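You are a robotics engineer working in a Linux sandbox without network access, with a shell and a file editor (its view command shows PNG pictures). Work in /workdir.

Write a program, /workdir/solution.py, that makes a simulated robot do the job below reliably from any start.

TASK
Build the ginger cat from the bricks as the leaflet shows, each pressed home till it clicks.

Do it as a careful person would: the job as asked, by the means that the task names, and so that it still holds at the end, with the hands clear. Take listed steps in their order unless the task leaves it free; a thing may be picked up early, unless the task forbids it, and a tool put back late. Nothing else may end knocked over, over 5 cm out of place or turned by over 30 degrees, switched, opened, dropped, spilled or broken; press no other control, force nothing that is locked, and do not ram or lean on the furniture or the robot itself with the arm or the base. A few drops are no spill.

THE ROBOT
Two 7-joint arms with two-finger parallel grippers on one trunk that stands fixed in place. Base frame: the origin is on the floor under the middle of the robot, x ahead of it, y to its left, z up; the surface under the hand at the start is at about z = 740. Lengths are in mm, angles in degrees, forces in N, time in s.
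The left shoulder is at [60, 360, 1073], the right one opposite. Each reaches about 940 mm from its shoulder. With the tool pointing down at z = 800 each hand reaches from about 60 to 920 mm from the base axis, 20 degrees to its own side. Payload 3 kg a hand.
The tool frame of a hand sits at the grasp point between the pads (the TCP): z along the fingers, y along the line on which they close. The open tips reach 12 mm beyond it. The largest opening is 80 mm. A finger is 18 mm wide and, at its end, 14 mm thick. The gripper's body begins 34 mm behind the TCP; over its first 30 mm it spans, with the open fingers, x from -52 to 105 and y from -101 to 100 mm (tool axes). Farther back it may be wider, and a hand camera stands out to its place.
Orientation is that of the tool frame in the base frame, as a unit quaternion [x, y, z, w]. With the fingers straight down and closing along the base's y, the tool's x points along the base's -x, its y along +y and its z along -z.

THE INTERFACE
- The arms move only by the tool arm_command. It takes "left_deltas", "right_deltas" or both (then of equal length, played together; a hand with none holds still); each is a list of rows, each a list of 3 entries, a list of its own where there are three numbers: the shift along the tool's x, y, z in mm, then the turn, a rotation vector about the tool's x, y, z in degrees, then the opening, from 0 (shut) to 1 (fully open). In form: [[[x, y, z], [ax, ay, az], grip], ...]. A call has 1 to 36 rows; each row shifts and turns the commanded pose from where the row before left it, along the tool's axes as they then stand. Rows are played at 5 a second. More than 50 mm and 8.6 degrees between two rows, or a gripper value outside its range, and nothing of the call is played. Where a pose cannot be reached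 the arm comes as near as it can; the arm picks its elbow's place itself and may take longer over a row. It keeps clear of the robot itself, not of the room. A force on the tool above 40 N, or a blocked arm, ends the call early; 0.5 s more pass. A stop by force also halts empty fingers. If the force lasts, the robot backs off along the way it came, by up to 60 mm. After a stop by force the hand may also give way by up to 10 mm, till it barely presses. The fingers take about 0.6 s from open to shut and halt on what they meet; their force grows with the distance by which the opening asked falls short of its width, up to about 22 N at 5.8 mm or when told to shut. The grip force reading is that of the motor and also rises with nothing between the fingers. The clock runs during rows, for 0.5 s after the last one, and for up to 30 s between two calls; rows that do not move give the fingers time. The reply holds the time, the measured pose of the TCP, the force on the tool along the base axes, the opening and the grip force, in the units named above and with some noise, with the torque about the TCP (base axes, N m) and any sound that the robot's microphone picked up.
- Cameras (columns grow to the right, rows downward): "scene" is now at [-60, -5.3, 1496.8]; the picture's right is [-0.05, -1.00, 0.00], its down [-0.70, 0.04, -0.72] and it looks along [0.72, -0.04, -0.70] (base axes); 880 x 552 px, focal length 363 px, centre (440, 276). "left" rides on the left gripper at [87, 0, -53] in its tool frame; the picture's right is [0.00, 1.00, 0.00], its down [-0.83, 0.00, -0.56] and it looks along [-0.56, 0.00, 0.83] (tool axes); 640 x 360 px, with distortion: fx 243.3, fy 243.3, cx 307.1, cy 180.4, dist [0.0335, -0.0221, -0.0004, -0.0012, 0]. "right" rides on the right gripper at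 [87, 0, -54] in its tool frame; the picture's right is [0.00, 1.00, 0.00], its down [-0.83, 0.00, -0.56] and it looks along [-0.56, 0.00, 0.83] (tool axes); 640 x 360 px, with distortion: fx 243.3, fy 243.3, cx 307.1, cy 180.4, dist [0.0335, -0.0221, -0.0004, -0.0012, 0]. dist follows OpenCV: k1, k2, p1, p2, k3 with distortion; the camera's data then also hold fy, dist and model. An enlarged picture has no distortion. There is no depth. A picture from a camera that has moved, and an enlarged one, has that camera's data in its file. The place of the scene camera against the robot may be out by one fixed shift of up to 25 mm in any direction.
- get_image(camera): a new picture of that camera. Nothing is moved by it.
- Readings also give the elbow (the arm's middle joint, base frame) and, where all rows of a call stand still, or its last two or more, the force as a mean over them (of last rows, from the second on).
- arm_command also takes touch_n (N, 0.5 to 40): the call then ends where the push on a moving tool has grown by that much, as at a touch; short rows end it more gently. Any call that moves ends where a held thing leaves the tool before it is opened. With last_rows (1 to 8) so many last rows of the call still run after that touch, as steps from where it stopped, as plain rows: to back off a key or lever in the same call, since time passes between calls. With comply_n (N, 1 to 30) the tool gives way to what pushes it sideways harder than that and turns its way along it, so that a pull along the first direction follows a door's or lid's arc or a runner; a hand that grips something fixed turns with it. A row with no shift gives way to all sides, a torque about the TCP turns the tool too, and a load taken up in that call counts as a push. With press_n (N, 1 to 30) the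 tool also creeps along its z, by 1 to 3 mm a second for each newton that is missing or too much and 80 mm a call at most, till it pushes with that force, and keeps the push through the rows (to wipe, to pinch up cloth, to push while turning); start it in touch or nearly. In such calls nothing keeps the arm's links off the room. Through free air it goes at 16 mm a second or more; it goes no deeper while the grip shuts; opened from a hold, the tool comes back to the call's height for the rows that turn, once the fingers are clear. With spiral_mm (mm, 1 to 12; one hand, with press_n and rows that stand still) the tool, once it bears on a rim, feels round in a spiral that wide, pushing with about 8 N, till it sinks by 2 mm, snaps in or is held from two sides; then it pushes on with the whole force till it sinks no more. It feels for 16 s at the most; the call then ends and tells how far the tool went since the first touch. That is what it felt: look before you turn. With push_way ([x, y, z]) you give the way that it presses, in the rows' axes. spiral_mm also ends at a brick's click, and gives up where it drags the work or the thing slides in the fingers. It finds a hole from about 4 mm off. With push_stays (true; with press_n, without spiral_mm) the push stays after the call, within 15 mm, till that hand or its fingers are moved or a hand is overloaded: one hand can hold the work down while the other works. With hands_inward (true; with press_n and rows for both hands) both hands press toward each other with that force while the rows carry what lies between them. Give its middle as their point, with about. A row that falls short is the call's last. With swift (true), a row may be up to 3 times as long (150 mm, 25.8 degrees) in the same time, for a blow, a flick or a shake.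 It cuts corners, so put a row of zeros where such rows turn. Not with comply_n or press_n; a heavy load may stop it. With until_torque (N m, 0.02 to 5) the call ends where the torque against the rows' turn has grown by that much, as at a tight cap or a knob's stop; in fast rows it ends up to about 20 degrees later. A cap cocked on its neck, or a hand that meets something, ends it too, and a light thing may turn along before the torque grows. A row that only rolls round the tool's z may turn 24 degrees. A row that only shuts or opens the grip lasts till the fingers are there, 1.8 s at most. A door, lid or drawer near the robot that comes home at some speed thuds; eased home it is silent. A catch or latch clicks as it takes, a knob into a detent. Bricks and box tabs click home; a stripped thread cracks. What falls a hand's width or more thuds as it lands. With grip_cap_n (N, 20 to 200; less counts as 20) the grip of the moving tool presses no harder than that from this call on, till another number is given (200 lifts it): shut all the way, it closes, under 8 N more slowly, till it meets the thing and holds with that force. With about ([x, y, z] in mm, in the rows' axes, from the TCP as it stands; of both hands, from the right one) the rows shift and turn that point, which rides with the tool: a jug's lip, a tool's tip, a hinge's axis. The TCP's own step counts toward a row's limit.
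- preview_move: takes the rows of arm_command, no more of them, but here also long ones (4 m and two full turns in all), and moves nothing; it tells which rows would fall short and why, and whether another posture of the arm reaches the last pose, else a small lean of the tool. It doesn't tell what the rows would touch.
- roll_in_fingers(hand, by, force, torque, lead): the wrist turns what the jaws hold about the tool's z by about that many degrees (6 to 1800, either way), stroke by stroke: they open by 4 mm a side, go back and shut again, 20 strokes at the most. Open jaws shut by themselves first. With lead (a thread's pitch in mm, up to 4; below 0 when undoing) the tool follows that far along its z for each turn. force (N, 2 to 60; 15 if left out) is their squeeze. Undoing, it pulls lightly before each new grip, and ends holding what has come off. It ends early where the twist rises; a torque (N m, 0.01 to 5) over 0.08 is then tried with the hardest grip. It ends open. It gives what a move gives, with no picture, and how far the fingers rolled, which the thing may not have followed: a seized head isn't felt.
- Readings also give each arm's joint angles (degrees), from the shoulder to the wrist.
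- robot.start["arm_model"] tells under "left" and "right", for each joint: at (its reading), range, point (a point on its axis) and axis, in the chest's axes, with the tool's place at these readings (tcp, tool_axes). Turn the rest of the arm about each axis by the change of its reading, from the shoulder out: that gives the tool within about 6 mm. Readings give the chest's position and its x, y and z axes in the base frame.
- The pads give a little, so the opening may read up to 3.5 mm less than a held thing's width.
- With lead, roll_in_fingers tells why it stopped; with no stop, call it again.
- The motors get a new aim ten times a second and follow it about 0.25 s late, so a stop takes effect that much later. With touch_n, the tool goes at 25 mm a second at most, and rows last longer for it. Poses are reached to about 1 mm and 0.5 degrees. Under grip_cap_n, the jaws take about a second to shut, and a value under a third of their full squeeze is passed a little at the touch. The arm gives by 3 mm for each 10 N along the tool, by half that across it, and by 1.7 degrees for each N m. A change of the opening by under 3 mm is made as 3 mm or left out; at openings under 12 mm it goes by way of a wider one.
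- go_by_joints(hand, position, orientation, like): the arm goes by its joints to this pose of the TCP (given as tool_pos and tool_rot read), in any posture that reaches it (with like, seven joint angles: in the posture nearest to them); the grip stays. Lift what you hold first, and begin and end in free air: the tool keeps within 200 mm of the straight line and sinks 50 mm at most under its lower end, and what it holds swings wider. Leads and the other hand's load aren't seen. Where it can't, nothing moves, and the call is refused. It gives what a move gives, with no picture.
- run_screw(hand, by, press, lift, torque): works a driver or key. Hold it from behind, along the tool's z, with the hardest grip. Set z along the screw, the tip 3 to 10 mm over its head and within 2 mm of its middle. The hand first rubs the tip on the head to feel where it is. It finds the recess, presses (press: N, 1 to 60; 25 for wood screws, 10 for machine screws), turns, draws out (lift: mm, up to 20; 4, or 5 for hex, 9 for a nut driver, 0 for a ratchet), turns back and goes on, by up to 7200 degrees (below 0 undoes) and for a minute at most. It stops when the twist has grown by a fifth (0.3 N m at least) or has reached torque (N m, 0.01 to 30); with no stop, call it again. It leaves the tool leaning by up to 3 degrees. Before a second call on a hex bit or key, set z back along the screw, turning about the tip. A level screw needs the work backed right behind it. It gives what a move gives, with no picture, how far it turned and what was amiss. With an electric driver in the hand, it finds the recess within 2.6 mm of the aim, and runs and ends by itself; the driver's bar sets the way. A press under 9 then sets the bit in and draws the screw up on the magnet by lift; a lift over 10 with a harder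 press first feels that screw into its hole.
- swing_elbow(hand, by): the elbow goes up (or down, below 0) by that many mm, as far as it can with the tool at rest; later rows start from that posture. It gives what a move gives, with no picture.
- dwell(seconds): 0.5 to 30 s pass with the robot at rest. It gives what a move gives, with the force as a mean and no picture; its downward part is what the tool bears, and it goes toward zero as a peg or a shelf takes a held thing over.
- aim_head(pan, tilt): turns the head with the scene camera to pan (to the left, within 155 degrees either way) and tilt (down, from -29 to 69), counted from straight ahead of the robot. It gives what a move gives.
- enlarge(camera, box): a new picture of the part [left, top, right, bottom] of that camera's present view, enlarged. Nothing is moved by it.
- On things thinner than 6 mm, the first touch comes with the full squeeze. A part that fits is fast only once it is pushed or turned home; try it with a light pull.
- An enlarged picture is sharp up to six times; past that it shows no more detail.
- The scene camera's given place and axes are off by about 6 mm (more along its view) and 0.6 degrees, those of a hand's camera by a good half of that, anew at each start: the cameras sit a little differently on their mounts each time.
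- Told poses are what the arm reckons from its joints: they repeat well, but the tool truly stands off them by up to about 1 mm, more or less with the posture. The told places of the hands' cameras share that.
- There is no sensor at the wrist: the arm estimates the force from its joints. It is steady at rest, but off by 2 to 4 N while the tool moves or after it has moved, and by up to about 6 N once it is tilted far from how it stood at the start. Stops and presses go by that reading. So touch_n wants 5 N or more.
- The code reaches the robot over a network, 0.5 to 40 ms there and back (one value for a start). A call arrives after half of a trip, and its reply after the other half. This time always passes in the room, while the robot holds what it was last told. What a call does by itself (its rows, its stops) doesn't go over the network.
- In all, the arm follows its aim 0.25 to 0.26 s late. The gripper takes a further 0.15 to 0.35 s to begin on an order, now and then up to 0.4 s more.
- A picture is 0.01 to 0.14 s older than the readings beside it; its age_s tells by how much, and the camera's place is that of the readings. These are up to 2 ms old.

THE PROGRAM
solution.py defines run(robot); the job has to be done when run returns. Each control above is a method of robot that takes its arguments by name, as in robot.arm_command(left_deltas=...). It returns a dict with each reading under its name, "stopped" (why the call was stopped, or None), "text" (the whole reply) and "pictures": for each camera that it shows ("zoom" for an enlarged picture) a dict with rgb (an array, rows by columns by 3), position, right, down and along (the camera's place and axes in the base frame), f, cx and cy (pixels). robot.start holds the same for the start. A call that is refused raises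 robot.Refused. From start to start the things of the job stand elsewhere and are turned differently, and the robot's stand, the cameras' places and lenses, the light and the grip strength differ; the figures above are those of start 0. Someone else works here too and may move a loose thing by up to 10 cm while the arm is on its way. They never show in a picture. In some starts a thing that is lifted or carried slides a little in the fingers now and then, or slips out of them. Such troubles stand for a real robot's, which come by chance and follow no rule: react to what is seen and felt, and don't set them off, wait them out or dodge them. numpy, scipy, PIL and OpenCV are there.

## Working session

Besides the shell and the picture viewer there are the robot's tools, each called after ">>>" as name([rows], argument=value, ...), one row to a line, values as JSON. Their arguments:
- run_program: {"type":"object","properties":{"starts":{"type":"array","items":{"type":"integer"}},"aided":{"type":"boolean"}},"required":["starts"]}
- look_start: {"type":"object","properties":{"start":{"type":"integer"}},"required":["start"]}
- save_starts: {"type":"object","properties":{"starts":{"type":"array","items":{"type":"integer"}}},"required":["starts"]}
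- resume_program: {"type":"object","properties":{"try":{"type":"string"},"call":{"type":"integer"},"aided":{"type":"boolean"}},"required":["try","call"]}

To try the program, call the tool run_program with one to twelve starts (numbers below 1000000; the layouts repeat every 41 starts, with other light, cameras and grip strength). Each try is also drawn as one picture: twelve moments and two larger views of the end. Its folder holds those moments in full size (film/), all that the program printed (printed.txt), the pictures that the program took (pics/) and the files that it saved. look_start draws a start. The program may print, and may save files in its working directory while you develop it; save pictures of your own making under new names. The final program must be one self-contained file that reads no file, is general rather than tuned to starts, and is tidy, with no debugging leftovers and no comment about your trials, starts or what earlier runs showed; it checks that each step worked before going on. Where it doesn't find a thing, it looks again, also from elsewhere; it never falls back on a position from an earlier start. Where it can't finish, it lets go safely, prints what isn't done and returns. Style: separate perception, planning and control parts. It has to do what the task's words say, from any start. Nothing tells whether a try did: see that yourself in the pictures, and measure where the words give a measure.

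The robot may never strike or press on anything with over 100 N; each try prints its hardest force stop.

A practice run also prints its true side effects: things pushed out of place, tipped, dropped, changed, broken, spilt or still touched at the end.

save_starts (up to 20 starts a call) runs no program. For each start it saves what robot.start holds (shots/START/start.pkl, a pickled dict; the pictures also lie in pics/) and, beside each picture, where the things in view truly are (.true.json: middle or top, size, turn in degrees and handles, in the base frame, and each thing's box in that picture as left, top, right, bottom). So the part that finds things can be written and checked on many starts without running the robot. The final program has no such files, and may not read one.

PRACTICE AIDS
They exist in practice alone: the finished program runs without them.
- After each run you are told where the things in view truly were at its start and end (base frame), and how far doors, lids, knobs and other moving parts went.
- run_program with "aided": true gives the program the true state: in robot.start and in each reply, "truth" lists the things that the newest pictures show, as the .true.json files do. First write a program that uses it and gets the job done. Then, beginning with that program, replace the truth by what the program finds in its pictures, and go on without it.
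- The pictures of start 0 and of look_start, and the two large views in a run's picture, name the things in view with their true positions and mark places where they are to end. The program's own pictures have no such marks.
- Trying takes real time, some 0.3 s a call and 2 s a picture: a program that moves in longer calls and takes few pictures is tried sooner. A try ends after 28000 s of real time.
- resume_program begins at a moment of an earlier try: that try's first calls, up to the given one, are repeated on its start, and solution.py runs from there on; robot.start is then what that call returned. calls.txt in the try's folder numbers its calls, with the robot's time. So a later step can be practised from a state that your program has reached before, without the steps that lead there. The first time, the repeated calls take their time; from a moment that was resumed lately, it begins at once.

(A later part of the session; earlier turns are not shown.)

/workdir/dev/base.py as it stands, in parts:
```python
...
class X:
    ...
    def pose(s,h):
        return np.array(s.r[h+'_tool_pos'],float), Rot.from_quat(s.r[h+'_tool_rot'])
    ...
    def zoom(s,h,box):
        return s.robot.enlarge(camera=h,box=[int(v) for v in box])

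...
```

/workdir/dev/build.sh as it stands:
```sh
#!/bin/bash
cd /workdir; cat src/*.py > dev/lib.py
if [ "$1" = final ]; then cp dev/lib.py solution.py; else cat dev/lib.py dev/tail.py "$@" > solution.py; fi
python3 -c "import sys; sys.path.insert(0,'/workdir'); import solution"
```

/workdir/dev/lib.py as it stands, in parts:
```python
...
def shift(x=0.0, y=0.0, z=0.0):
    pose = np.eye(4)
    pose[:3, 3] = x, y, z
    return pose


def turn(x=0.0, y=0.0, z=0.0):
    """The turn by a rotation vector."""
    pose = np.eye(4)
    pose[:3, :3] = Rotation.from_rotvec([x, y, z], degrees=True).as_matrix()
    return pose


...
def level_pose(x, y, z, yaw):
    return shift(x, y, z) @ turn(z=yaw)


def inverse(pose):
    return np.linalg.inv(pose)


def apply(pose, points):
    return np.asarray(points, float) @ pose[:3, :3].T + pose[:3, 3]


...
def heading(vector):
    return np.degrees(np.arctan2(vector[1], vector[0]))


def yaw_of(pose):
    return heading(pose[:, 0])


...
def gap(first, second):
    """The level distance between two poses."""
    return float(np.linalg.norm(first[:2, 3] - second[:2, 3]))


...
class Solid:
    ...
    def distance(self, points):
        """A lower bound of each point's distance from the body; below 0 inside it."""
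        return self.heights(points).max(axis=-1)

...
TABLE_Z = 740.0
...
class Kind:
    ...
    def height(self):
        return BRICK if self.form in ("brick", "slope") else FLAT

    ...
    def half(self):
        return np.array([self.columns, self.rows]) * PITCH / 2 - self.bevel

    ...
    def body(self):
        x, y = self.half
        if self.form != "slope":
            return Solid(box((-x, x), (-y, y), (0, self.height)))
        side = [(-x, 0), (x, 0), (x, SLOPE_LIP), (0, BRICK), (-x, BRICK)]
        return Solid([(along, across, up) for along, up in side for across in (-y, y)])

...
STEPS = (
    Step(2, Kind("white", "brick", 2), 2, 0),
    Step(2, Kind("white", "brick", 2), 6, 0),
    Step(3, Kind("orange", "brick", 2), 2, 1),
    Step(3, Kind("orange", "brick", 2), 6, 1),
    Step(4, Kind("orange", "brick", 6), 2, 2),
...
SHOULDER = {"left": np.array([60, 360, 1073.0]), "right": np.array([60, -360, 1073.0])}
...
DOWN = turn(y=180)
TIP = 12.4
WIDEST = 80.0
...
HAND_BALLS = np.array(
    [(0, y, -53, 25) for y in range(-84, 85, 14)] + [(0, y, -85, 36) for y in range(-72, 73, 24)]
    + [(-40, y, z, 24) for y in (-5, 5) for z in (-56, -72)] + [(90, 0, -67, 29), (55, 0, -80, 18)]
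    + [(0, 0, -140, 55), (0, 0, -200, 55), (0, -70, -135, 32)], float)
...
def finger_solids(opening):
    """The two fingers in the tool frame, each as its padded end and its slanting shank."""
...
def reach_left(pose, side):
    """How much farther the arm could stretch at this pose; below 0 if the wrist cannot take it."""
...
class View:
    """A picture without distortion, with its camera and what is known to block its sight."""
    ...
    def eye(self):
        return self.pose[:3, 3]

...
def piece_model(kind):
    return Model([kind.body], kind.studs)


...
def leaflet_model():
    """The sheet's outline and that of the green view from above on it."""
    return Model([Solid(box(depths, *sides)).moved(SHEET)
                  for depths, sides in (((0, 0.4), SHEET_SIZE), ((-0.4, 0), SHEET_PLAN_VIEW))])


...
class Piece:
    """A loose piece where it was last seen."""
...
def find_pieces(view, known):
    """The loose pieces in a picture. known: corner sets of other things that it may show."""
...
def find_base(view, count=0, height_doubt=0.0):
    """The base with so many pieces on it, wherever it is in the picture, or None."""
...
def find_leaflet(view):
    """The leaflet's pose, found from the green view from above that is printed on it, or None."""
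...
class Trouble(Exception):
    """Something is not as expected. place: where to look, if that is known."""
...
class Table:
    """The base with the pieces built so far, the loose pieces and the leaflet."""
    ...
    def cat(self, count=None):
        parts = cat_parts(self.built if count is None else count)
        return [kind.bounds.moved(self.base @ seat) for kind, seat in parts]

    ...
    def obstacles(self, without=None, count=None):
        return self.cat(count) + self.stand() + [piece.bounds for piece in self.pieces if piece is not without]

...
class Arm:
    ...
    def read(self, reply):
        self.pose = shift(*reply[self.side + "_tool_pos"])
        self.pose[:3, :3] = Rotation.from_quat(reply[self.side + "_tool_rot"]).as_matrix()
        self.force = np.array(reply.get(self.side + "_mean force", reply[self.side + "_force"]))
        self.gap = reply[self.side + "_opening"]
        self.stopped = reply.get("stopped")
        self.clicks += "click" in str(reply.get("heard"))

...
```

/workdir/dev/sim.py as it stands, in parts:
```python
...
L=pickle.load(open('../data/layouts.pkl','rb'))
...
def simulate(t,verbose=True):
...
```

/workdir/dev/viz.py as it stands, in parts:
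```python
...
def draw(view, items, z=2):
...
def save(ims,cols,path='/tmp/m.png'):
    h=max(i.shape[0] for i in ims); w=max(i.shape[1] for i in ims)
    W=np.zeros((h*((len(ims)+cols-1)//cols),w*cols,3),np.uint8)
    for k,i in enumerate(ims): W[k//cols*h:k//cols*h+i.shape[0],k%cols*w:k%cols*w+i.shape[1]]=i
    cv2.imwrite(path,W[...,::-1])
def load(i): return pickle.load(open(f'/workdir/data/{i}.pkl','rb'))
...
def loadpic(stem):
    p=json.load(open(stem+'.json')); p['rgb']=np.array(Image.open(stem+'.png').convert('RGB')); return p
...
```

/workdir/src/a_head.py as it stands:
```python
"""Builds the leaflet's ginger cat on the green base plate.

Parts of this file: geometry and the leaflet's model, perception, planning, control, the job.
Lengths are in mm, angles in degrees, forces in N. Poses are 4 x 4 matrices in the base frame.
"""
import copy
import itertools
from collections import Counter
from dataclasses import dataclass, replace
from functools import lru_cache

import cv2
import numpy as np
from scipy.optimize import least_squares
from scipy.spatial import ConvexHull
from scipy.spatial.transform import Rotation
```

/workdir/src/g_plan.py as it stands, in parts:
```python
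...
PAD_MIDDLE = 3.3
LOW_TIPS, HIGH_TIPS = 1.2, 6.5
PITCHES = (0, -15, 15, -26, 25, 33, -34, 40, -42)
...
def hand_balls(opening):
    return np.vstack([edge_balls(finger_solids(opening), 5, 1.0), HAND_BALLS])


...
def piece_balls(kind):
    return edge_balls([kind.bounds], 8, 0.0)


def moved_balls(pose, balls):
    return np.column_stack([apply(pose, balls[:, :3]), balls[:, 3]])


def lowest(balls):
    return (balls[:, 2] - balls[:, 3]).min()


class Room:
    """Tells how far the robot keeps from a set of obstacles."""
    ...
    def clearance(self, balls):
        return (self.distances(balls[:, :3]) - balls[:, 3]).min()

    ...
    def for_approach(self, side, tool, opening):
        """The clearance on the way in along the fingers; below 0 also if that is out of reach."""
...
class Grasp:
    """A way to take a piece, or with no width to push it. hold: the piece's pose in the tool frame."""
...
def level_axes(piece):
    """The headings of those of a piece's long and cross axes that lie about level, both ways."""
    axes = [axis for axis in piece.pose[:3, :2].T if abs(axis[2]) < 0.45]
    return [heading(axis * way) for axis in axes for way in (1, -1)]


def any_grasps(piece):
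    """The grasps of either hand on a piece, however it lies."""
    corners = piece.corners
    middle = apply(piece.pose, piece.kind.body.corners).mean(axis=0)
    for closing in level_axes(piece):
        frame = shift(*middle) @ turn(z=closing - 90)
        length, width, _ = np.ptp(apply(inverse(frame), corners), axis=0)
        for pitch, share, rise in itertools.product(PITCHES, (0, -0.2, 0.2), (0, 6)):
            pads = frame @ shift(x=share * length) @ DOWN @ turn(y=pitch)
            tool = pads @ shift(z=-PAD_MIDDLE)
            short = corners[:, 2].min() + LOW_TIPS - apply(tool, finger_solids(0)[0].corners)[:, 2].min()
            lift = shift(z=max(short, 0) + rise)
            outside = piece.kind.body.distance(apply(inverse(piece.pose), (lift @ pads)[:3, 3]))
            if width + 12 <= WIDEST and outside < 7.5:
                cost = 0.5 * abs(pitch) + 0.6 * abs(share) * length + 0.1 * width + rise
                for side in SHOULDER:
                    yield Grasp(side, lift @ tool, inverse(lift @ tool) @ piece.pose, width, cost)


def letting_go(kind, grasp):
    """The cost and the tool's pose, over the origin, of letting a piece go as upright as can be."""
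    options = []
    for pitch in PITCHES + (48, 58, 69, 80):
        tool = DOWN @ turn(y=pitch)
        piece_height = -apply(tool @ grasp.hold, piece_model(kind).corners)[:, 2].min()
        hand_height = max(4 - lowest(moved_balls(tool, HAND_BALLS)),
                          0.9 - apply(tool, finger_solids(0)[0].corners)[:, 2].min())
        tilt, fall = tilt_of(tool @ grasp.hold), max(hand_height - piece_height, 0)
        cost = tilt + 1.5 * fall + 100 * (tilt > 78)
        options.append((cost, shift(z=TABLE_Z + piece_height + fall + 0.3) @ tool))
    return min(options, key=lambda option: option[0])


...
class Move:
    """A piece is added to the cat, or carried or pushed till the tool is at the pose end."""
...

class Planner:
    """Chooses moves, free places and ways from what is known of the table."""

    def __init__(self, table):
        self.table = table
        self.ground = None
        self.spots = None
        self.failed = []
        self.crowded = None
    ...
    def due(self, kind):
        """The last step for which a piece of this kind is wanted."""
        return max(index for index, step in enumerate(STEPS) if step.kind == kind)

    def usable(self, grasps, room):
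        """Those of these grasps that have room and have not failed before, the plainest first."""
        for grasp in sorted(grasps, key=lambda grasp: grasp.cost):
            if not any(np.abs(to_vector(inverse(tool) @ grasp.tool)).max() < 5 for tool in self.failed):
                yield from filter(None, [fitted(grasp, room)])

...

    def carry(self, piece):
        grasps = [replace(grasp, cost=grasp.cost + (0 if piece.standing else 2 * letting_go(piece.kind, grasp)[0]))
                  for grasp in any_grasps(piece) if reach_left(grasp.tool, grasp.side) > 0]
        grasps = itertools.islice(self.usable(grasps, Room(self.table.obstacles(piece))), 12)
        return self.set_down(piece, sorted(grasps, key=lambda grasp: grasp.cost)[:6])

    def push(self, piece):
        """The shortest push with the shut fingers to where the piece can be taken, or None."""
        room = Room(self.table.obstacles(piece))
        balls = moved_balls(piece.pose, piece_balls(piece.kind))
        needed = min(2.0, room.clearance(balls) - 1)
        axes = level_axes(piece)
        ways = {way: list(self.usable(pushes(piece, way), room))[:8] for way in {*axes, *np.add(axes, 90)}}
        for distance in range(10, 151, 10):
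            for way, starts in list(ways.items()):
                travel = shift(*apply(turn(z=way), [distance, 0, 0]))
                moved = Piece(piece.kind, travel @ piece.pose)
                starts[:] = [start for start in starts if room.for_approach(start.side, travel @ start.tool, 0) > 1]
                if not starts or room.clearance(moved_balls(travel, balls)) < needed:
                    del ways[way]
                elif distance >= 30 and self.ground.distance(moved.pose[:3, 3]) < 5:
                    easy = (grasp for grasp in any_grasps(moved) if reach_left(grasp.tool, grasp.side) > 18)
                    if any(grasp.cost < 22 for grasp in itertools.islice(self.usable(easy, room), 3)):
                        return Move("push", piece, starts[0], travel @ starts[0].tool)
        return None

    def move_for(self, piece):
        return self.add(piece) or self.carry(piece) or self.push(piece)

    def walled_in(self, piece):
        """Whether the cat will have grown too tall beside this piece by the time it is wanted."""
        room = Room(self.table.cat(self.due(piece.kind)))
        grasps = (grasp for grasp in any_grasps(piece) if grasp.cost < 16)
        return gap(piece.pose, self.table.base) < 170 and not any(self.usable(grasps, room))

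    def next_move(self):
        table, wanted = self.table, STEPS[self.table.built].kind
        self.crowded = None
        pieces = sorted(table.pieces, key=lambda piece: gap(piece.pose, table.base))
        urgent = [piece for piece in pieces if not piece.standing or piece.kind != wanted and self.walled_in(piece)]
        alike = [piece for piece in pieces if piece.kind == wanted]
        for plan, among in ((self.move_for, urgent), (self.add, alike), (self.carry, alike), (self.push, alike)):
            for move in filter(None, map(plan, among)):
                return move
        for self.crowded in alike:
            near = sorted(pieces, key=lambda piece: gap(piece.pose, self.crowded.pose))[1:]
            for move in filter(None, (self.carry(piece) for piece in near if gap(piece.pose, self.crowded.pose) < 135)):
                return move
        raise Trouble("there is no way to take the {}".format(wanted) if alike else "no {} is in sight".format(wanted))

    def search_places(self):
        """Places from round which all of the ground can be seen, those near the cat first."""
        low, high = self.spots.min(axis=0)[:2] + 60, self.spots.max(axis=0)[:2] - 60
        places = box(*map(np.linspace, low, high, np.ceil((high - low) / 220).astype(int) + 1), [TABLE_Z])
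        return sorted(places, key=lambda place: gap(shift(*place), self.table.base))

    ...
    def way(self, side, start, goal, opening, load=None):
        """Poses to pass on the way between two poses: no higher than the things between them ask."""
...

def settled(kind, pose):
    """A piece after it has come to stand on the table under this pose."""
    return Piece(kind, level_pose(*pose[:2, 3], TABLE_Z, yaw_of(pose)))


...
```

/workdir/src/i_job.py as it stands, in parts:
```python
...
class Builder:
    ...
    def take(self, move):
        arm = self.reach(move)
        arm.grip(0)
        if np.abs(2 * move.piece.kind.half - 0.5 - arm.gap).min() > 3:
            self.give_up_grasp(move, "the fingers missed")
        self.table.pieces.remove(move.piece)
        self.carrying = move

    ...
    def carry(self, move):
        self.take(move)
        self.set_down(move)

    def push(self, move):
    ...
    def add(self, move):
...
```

View /tmp/m.png

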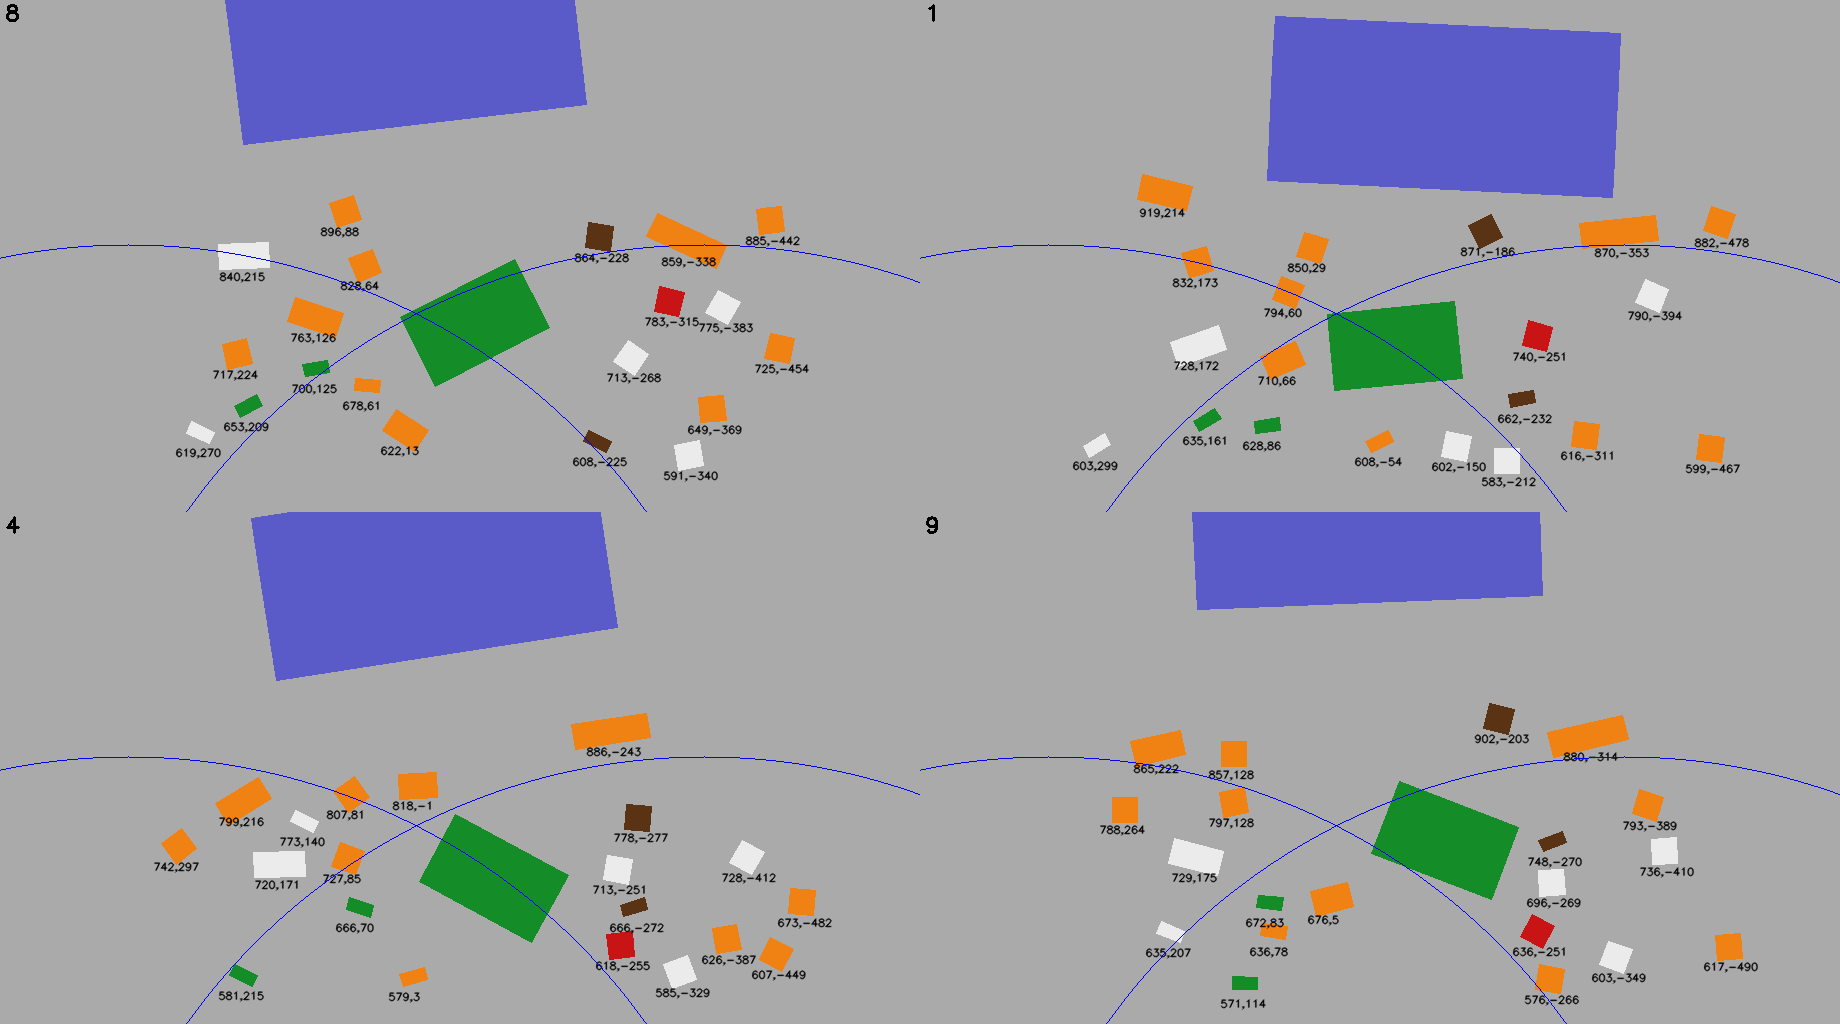

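```bash
cd /workdir && python3 - <<'E'
def sub(path, old, new, count=1):
    s=open(path).read(); assert old in s, (path, old[:50]); open(path,'w').write(s.replace(old,new,count))
g='src/g_plan.py'
s=open(g).read()
a=s.index('def any_grasps(piece):'); b=s.index('def letting_go')
s=s[:a]+'''def lifted_to(tool, height):
    """The shift that brings the lowest corner of the fingers to this height."""
    return shift(z=height - apply(tool, finger_solids(0)[0].corners)[:, 2].min())


def plain_grasps(piece, skews=(0,), shares=(0, -0.2, 0.2), pitches=PITCHES):
    """The grasps of either hand on a piece, however it lies. Taken askew, it turns as the fingers shut."""
    corners = piece.corners
    middle = apply(piece.pose, piece.kind.body.corners).mean(axis=0)
    for closing, skew in itertools.product(level_axes(piece), skews):
        frame = shift(*middle) @ turn(z=closing + skew - 90)
        length, width, _ = np.ptp(apply(inverse(frame), corners), axis=0)
        for pitch, share, rise in itertools.product(pitches, shares, (0, 6)) if width + 12 <= WIDEST else ():
            tool = frame @ shift(x=share * length) @ DOWN @ turn(y=pitch) @ shift(z=-PAD_MIDDLE)
            tool = shift(z=max(lifted_to(tool, corners[:, 2].min() + LOW_TIPS)[2, 3], 0) + rise) @ tool
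            hold = inverse(tool) @ piece.pose
            if piece.kind.body.distance(apply(inverse(hold), [0, 0, PAD_MIDDLE])) < 7.5:
                cost = 0.5 * abs(pitch) + 0.6 * abs(share) * length + 0.1 * width + rise + 0.5 * abs(skew)
                yield from (Grasp(side, tool, hold, width, cost) for side in SHOULDER)


def strained_grasps(piece):
    """Grasps for a piece at the very end of the reach: askew, or by its end."""
    return plain_grasps(piece, (0, -12, 12, -24, 24), (0, -0.2, 0.2, -0.36, 0.36), (-26, 25, 33, 40))


def fingertip_poses(piece, way):
    """Poses of the fingers over a piece's middle, squared to this heading, with their costs."""
    frame = shift(*piece.corners.mean(axis=0)[:2]) @ turn(z=way)
    width = np.ptp(apply(inverse(frame), piece.corners)[:, 1])
    for yaw, pitch, share in itertools.product(range(0, 360, 90), PITCHES, (0, -0.25, 0.25)):
        tool = frame @ shift(y=share * width) @ turn(z=yaw) @ DOWN @ turn(y=pitch) @ shift(9 * np.sign(pitch), 0, -TIP)
        yield tool, 0.3 * abs(pitch) + 40 * abs(share)


def pushes(piece, way):
    """Poses of the shut fingers behind a piece, from which they push it on this heading."""
    heights, own = piece.corners[:, 2], Room([piece.bounds])
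    for tool, cost in fingertip_poses(piece, way):
        tool = lifted_to(tool, max(heights.max() - 11, heights.min() + 2)) @ tool
        for back in range(9, 90, 3):
            start = shift(*apply(turn(z=way), [-back, 0, 0])) @ tool
            if own.clearance(moved_balls(start, hand_balls(0))) > 2:
                yield from (Grasp(side, start, None, 0, cost + 0.2 * back) for side in SHOULDER)
                break


def drags(piece, way):
    """Poses of the shut fingers bearing on a piece's top, from which they draw it on this heading."""
    for tool, cost in fingertip_poses(piece, way):
        start = lifted_to(tool, piece.corners[:, 2].max() - 2.8) @ tool
        yield from (Grasp(side, start, None, 0, cost) for side in SHOULDER)


def settled(kind, pose):
    """A piece after it has come to stand on the table under this pose."""
    return Piece(kind, level_pose(*pose[:2, 3], TABLE_Z, yaw_of(pose)))


'''+s[b:]
s=s[:s.index('\n\ndef settled(kind, pose):', s.index('class Planner'))]
open(g,'w').write(s)
sub(g,'''0.9 - apply(tool, finger_solids(0)[0].corners)[:, 2].min())''','''lifted_to(tool, 0.9)[2, 3])''')
sub(g,'''        hand_height = max(4 - lowest(moved_balls(tool, HAND_BALLS)),
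                          lifted_to''','''        hand_height = max(4 - lowest(moved_balls(tool, HAND_BALLS)), lifted_to''')
sub(g,'''    def carry(self, piece):
''','''    def carry(self, piece, grasps_of=plain_grasps):
''')
sub(g,'for grasp in any_grasps(piece) if reach_left','for grasp in grasps_of(piece) if reach_left')
sub(g,'def push(self, piece):','def push(self, piece, starts_of=pushes):')
sub(g,'self.usable(pushes(piece, way), room))[:8] for way in {*axes, *np.add(axes, 90)}}','itertools.islice(self.usable(starts_of(piece, way), room), 8)) for way in headings}')
sub(g,'ways = {way: list(itertools.islice','ways = {way: list(itertools.islice') if False else None
sub(g,'''        axes = level_axes(piece)
''','''        headings = [axis + change for axis in level_axes(piece)[:1] for change in range(0, 360, 90)]
''')
sub(g,'any_grasps(moved)','plain_grasps(moved)')
sub(g,'any_grasps(piece) if grasp.cost','plain_grasps(piece) if grasp.cost')
sub(g,'''    def move_for(self, piece):
        return self.add(piece) or self.carry(piece) or self.push(piece)
''','''    def move_for(self, *pieces):
        """The plainest move that can be made with any of these pieces, or None."""
        plans = (self.add, self.carry, self.push, partial(self.carry, grasps_of=strained_grasps),
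                 partial(self.push, starts_of=drags))
        return next(filter(None, (plan(piece) for plan in plans for piece in pieces)), None)
''')
sub('src/a_head.py','import lru_cache','import lru_cache, partial')
s=open(g).read()
a=s.index('    def walled_in'); b=s.index('    def search_places')
s=s[:a]+'''    def walled_in(self, piece):
        """Whether the cat will have grown too tall beside this piece by the time it is wanted."""
        room = Room(self.table.cat(self.due(piece.kind)))
        grasps = plain_grasps(piece, pitches=(0, -15, 15))
        return gap(piece.pose, self.table.base) < 180 and not any(self.usable(grasps, room))

    def next_move(self):
        """First fallen and walled-in pieces, then the leaflet's next one, or else what lies in its way."""
        table, wanted = self.table, STEPS[self.table.built].kind
        self.crowded = None
        pieces = sorted(table.pieces, key=lambda piece: gap(piece.pose, table.base))
        alike = [piece for piece in pieces if piece.kind == wanted]
        move = self.move_for(*(piece for piece in pieces if not piece.standing))
        move = move or next(filter(None, map(self.carry, filter(self.walled_in, pieces))), None)
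        move = move or self.move_for(*alike)
        for self.crowded in () if move else alike:
            near = [piece for piece in pieces if 0 < gap(piece.pose, self.crowded.pose) < 135]
            move = self.move_for(*sorted(near, key=lambda piece: gap(piece.pose, self.crowded.pose)))
            if move:
                break
        if not move:
            raise Trouble(("there is no way to take the {}" if alike else "no {} is in sight").format(wanted))
        return move

'''+s[b:]
open(g,'w').write(s)
sub('src/i_job.py','''        if np.abs(2 * move.piece.kind.half - 0.5 - arm.gap).min() > 3:''','''        if not 2 * move.piece.kind.half.min() - 4 < arm.gap < move.grasp.width + 2:''')
E
grep -n "ways = " src/g_plan.py; dev/build.sh final; cd dev; cat > rnd.py <<'E'
from sim import *
def random_table(seed):
    r=np.random.default_rng(seed); t=Table(); src=L[r.choice(list(L))]
    t.base=shift(r.uniform(-15,15),r.uniform(-20,20))@src['base']@turn(z=r.uniform(-10,10)); t.leaflet=shift(r.uniform(-10,25),r.uniform(-30,30))@src['leaflet']
    for i in r.permutation(20):
        k=STEPS[i].kind; right=i in (0,1,2,4,5,6,8,9,11,18)
        while True:
            x=r.uniform(570,920) if i!=4 else r.uniform(820,915); y=r.uniform(-500,-150) if right else r.uniform(-20,310)
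            p=Piece(k,level_pose(x,y,740,-90+r.uniform(-35,35)))
            if min(np.hypot(x-60,y-360),np.hypot(x-60,y+360))<890 and Room(t.obstacles()).clearance(moved_balls(p.pose,piece_balls(k)))>18: break
        t.pieces.append(p)
    return t
if __name__=='__main__':
  for seed in range(int(sys.argv[1]),int(sys.argv[2])):
    t=random_table(seed); b,total,worst,out=simulate(t); print(seed,b,'%.1fs %.1fs'%(total,worst),len(out),' '.join(out[-3:]) if b<20 or len(out)>14 else '',flush=True)
E
python3 sim.py 8 1 9 | cut -c1-700; export OMP_NUM_THREADS=1; python3 rnd.py 0 25 > /tmp/r1 & OMP_NUM_THREADS=1 python3 rnd.py 25 50 > /tmp/r2; wait; cat /tmp/r1 /tmp/r2 | awk '$2<20 || $5>14 || $4+0>3'; cat /tmp/r1 /tmp/r2 | awk '{n+=$5; t+=$3} END{print NR,n/NR,t/NR}'
```

```text
282:        ways = {way: list(itertools.islice(self.usable(starts_of(piece, way), room), 8)) for way in headings}
8 20 1.3s 0.4s 12 3:carry(orange 2x2 brick l -15 218mm) 4:carry(orange 2x6 brick r -15 123mm) 6:carry(brown 2x2 brick r -15 48mm) 10:carry(white 2x4 brick l 0 235mm) 12:carry(orange 2x2 brick l 40 278mm) 13:carry(orange 1x2 brick l 0 24mm) 14:carry(green 1x2 brick l 0 35mm) 15:carry(green 1x2 brick l 0 58mm) 16:carry(white 1x2 brick l 0 109mm) 17:carry(orange 2x4 plate l 0 87mm) 18:carry(orange 2x2 slope l 0 113mm) 19:carry(orange 2x2 slope r -15 69mm)
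1 20 1.9s 0.5s 10 0:carry*(orange 2x2 brick l 0 201mm) 1:carry*(orange 2x2 brick l 25 276mm) 4:push(orange 2x6 brick r 33 30mm) 4:carry(orange 2x6 brick r 15 61mm) 6:carry(brown 2x2 brick r -15 82mm) 10:carry(white 2x4 brick l 0 114mm) 16:carry(white 1x2 brick l 0 133mm) 17:carry(orange 2x4 plate l 33 268mm) 18:carry(orange 2x2 slope l 0 172mm) 19:carry(orange 2x2 slope r 15 60mm)
9 20 1.2s 0.4s 9 0:carry*(brown 2x2 brick r 25 96mm) 3:carry(orange 2x2 brick l 0 232mm) 4:push(orange 2x6 brick r 25 40mm) 10:carry(white 2x4 brick l 0 203mm) 11:carry(brown 1x2 brick r 0 10mm) 12:carry(orange 2x2 brick l 15 207mm) 16:carry(white 1x2 brick l 0 42mm) 17:carry(orange 2x4 plate l -15 225mm) 19:carry(orange 2x2 slope l 0 189mm)
0 9 0.8s 0.4s 4 5:carry(white 2x2 brick r -15 70mm) 7:carry(orange 2x3 brick l 25 330mm) FAIL there is no way to take the orange 2x2 tile
6 17 1.2s 0.4s 8 14:carry(green 1x2 brick l 0 153mm) 15:carry(green 1x2 brick l 0 195mm) FAIL there is no way to take the orange 2x4 plate
11 12 0.8s 0.5s 5 7:carry(orange 2x3 brick l 0 331mm) 8:carry(red 2x2 plate r -15 52mm) FAIL there is no way to take the orange 2x2 brick
14 12 0.5s 0.2s 5 8:carry(red 2x2 plate r 15 68mm) 10:carry(white 2x4 brick l 0 191mm) FAIL there is no way to take the orange 2x2 brick
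16 4 0.3s 0.1s 3 1:carry(white 2x2 brick r 15 41mm) 3:carry(orange 2x2 brick l -15 140mm) FAIL there is no way to take the orange 2x6 brick
17 19 2.1s 0.1s 8 16:carry(white 1x2 brick l 0 83mm) 17:carry(orange 2x4 plate l 0 181mm) FAIL there is no way to take the orange 2x2 slope
32 4 2.9s 1.0s 5 4:carry*(brown 1x2 brick r 0 55mm) 4:carry*(orange 2x2 tile r 15 85mm) FAIL there is no way to take the orange 2x6 brick
37 15 1.6s 1.1s 4 12:carry(orange 2x2 brick l 0 67mm) 14:carry(green 1x2 brick l -26 262mm) FAIL there is no way to take the green 1x2 brick
44 4 0.2s 0.1s 1 FAIL there is no way to take the orange 2x6 brick
50 9.04 1.272
```

```bash
cd /workdir/dev; cat > /tmp/f.py <<'E'
import sys; sys.path.insert(0,'/workdir/dev')
from rnd import *; from top import top
ims=[]
for seed in map(int,sys.argv[1:]):
    t=random_table(seed); simulate(t); ps=[p for p in t.pieces if p.kind==STEPS[t.built].kind]
    print(seed,[(str(p.kind),p.pose[:2,3],round(yaw_of(p.pose)),round(min(gap(p.pose,shift(*s)) for s in SHOULDER.values()))) for p in ps])
    ims.append(cv2.resize(top(t,str(seed),[p.corners for p in ps]),None,fx=.68,fy=.68,interpolation=cv2.INTER_AREA))
save(ims,3)
E
python3 /tmp/f.py 0 6 11 14 16 17 32 37 44
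```

```text
0 [('orange 2x2 tile', array([ 919.02, -156.71]), -77, 883)]
6 [('orange 2x4 plate', array([887.48, 251.83]), -121, 835)]
11 [('orange 2x2 brick', array([912.89, 119.67]), -116, 886)]
14 [('orange 2x2 brick', array([914.72, 238.54]), -96, 863)]
16 [('orange 2x6 brick', array([ 905.79, -163.32]), -82, 868)]
17 [('orange 2x2 slope', array([875.99,  31.52]), -70, 880)]
32 [('orange 2x6 brick', array([ 893.87, -155.75]), -77, 859)]
37 [('green 1x2 brick', array([912.9 , 240.34]), -84, 861)]
44 [('orange 2x6 brick', array([ 891.61, -203.92]), -114, 846)]
```

View /tmp/m.png

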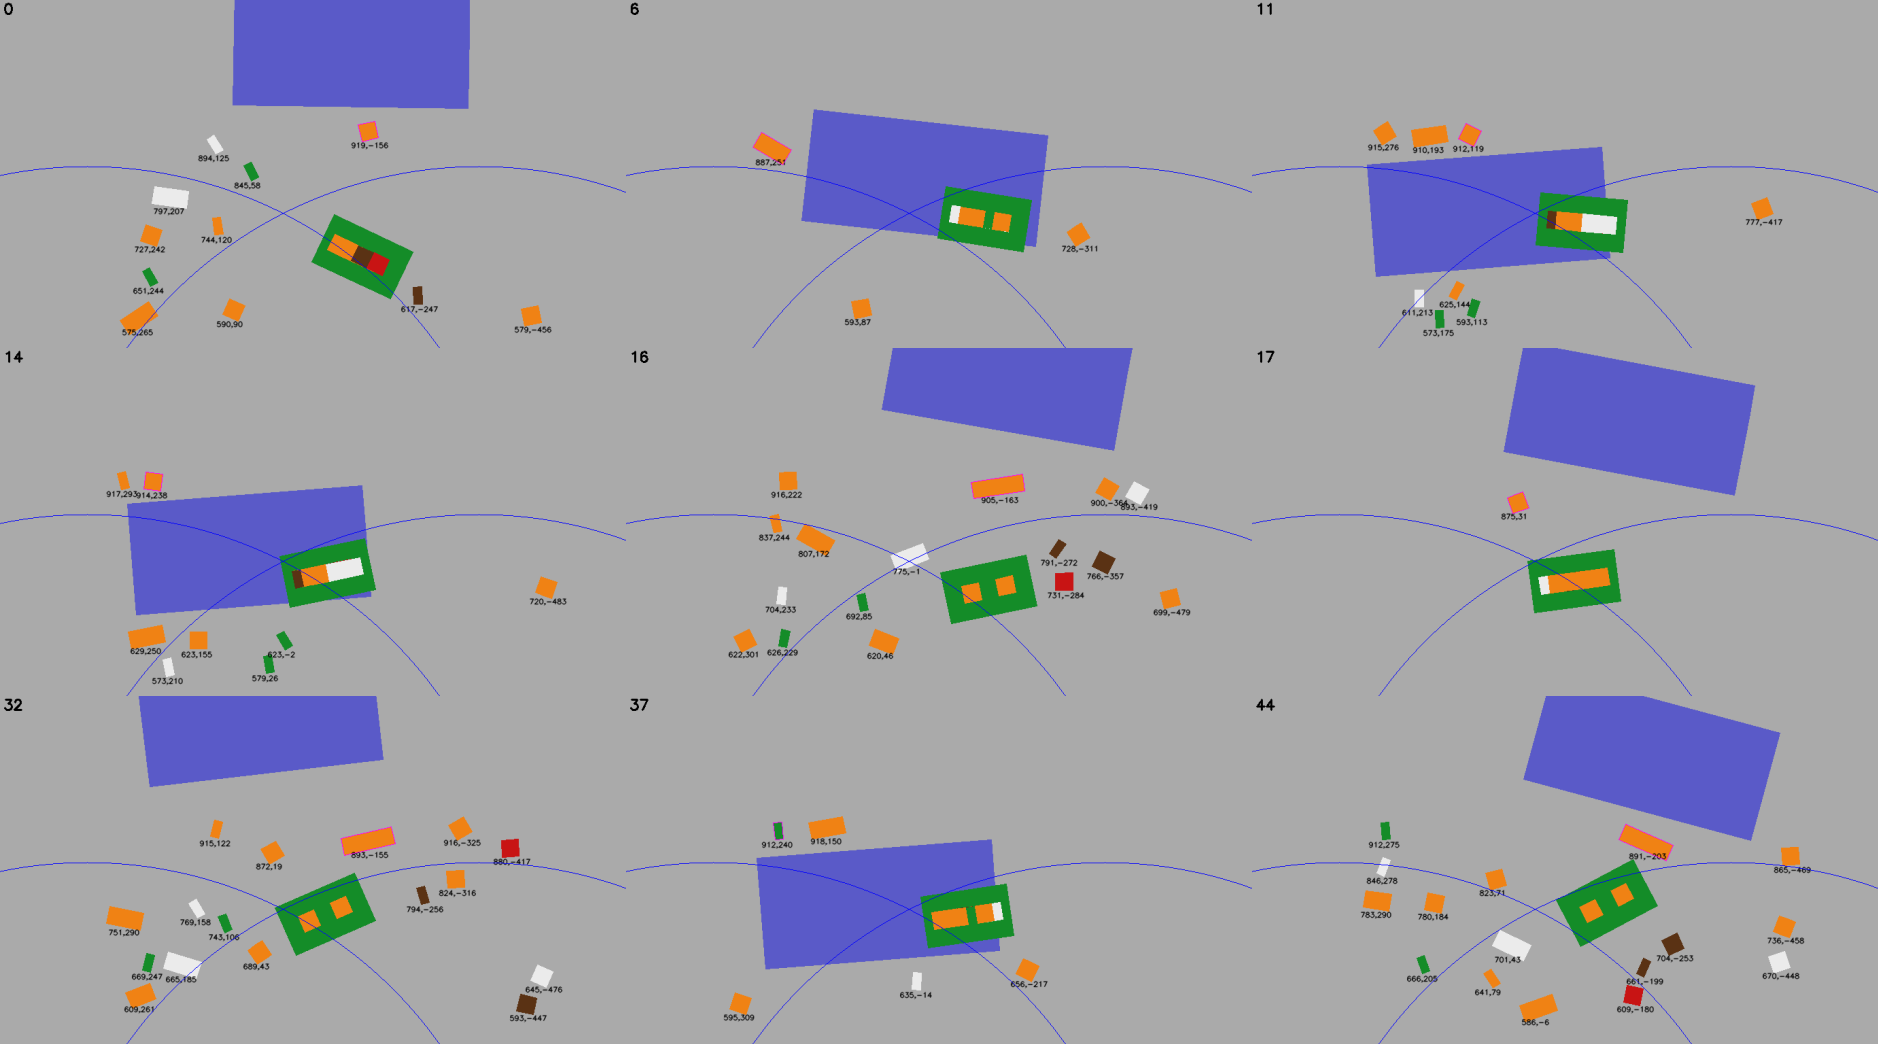

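```bash
cd /workdir && python3 - <<'E'
def sub(path, old, new, count=1):
    s=open(path).read(); assert old in s, (path, old[:50]); open(path,'w').write(s.replace(old,new,count))
g='src/g_plan.py'
s=open(g).read()
a=s.index('def fingertip_poses'); b=s.index('def settled')
s=s[:a]+'''def fingertip_poses(piece, way):
    """Hands, poses of their fingertips over a piece, and costs, for moving it on this heading."""
    frame = shift(*piece.corners.mean(axis=0)) @ turn(z=way)
    width = np.ptp(apply(inverse(frame), piece.corners)[:, 1])
    for yaw, pitch, share in itertools.product(range(0, 360, 30), PITCHES, (0, -0.25, 0.25)):
        tool = frame @ shift(y=share * width) @ turn(z=yaw) @ DOWN @ turn(y=pitch) @ shift(9 * np.sign(pitch), 0, -TIP)
        cost = 0.3 * abs(pitch) + 60 * abs(share) + 8 * bool(yaw % 90)
        yield from ((side, tool, cost) for side in SHOULDER if reach_left(tool, side) > 0)


def pushes(piece, way):
    """Poses of the shut fingers behind a piece, from which they push it on this heading."""
    heights, own = piece.corners[:, 2], Room([piece.bounds])
    back = shift(*apply(turn(z=way), [-3, 0, 0]))
    for side, tool, cost in fingertip_poses(piece, way):
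        tool = lifted_to(tool, max(heights.max() - 11, heights.min() + 2)) @ tool
        while own.clearance(moved_balls(tool, hand_balls(0))) < 2:
            tool, cost = back @ tool, cost + 0.6
        yield Grasp(side, tool, None, 0, cost)


def drags(piece, way):
    """Poses of the shut fingers bearing on a piece's top, from which they draw it on this heading."""
    for side, tool, cost in fingertip_poses(piece, way):
        yield Grasp(side, lifted_to(tool, piece.corners[:, 2].max() - 2.8) @ tool, None, 0, cost)


def remoteness(pose):
    return min(gap(pose, shift(*shoulder)) for shoulder in SHOULDER.values())


'''+s[b:]
a=s.index('    def push(self'); b=s.index('    def move_for')
s=s[:a]+'''    def push(self, piece, starts_of=pushes):
        """The shortest push to where the piece can be taken, else one that brings it nearer, else None."""
        room = Room(self.table.obstacles(piece))
        balls = moved_balls(piece.pose, piece_balls(piece.kind))
        needed = min(2.0, room.clearance(balls) - 1)
        headings = [axis + change for axis in level_axes(piece)[:1] for change in range(0, 360, 90)]
        ways = {way: list(itertools.islice(self.usable(starts_of(piece, way), room), 12)) for way in headings}
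        best, nearest = None, remoteness(piece.pose) - 12
        for distance, way in itertools.product(range(10, 131, 10), headings):
            travel = shift(*apply(turn(z=way), [distance, 0, 0]))
            moved = Piece(piece.kind, travel @ piece.pose)
            free = room.clearance(moved_balls(travel, balls)) > needed and self.ground.distance(moved.pose[:3, 3]) < 25
            ways[way] = [start for start in ways[way] if free and room.for_approach(start.side, travel @ start.tool, 0) > 1]
            if ways[way] and distance > 10:
                move = Move("push", piece, ways[way][0], travel @ ways[way][0].tool)
                easy = (grasp for grasp in plain_grasps(moved, shares=[0]) if reach_left(grasp.tool, grasp.side) > 20)
                if any(self.usable(easy, room)):
                    return move
                if remoteness(moved.pose) < nearest:
                    best, nearest = move, remoteness(moved.pose)
        return best

'''+s[b:]
open(g,'w').write(s)
sub(g,'''        grasps = plain_grasps(piece, pitches=(0, -15, 15))
        return gap(piece.pose, self.table.base) < 180 and''','''        grasps = plain_grasps(piece, shares=[0], pitches=(0, -15, 15))
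        return gap(piece.pose, self.table.base) < 240 and''')
sub(g,'''        move = move or next(filter(None, map(self.carry, filter(self.walled_in, pieces))), None)
''','''        move = move or self.move_for(*filter(self.walled_in, pieces))
''')
E
dev/build.sh final; cd dev; python3 - <<'E'
from viz import *
for d in sorted(glob.glob('/workdir/runs/017*')):
    fs=sorted(glob.glob(d+'/pics/*zoom.png'))
    v=View(loadpic(fs[0][:-4]),np.eye(4)); l=find_leaflet(v); b=find_base(v,0,30); print(d[-8:],l and (l.pose[:2,3],round(l.support,2),round(l.shown,2)), b and (b.pose[:3,3],round(b.support,2)))
cal=pickle.load(open('../data/cal.pkl','rb'))
for s in (0,1,2,3,4,5,7,10):
    sc=[d for d in load(f'a{s}')['data'] if d['cam']=='scene']
    print(s,[l and (l.pose[:2,3],round(l.support,2),round(l.shown,2)) for l in (find_leaflet(View(d['pic'],cal[s,'scene'])) for d in sc)])
E
```

```text
_start11 (array([1016.27, -161.71]), 0.78, 0.65) (array([ 717.56, -148.85,  747.08]), 0.75)
_start12 (array([961.12, -45.37]), 0.77, 0.71) (array([ 731.61, -146.96,  724.06]), 0.73)
_start13 (array([ 942.1 , -146.61]), 0.8, 0.7) (array([751.59, -46.79, 728.25]), 0.74)
_start14 (array([ 929.77, -188.01]), 0.77, 0.68) (array([ 783.95, -114.56,  720.31]), 0.68)
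_start15 (array([ 929.64, -159.19]), 0.82, 0.7) (array([748.27, -87.92, 728.31]), 0.73)
7_start6 (array([ 926.57, -137.25]), 0.7, 0.71) (array([ 697.49, -125.49,  720.59]), 0.73)
7_start8 (array([1001.78,   16.82]), 0.79, 0.68) (array([767.35, -60.19, 726.29]), 0.74)
7_start9 (array([1025.52,  -39.27]), 0.79, 0.66) (array([ 746.98, -136.52,  723.27]), 0.75)
0 [(array([ 899.3 , -115.23]), 0.69, 0.22), (array([ 886.52, -116.73]), 0.57, 0.34), None, (array([ 899.06, -115.46]), 0.83, 0.88)]
1 [(array([ 929.3 , -129.34]), 0.82, 0.24), (array([ 920.07, -128.07]), 0.61, 0.34), None, (array([ 929.29, -130.13]), 0.93, 0.77)]
2 [None, (array([679.22,  52.09]), 0.39, 0.42), None, (array([ 982.5 , -209.28]), 0.51, 0.56)]
3 [None, (array([897.74,  47.7 ]), 0.9, 0.37), (array([942.5 , 179.75]), 0.68, 0.22), (array([901.99,  46.78]), 0.76, 0.7)]
4 [None, None, None, (array([987.87, -37.46]), 0.94, 0.67)]
5 [(array([ 961.99, -100.79]), 0.78, 0.2), (array([695.91,  41.95]), 0.4, 0.43), None, (array([ 967.97, -101.12]), 0.9, 0.78)]
7 [(array([711.72, -25.75]), 0.45, 0.35), None, (array([846.94, 170.8 ]), 0.45, 0.38), (array([913.6 ,  -5.32]), 0.76, 0.62)]
10 [None, None, None, (array([1036.12, -172.8 ]), 0.9, 0.72)]
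```

```bash
cd /workdir/dev; python3 - <<'E'
from viz import *
cal=pickle.load(open('../data/cal.pkl','rb'))
sc=[d for d in load('a2')['data'] if d['cam']=='scene']
v=View(sc[3]['pic'],cal[2,'scene']); l=find_leaflet(v)
ims=[draw(v,[(leaflet_model(),l.pose)],1)]
for d in sc[:3]:
    v=View(d['pic'],cal[2,'scene']); ims.append(draw(v,[(piece_model(p.kind),p.pose) for p in find_pieces(v,[])],1))
save(ims,2)
E
```

```text
(no output)
```

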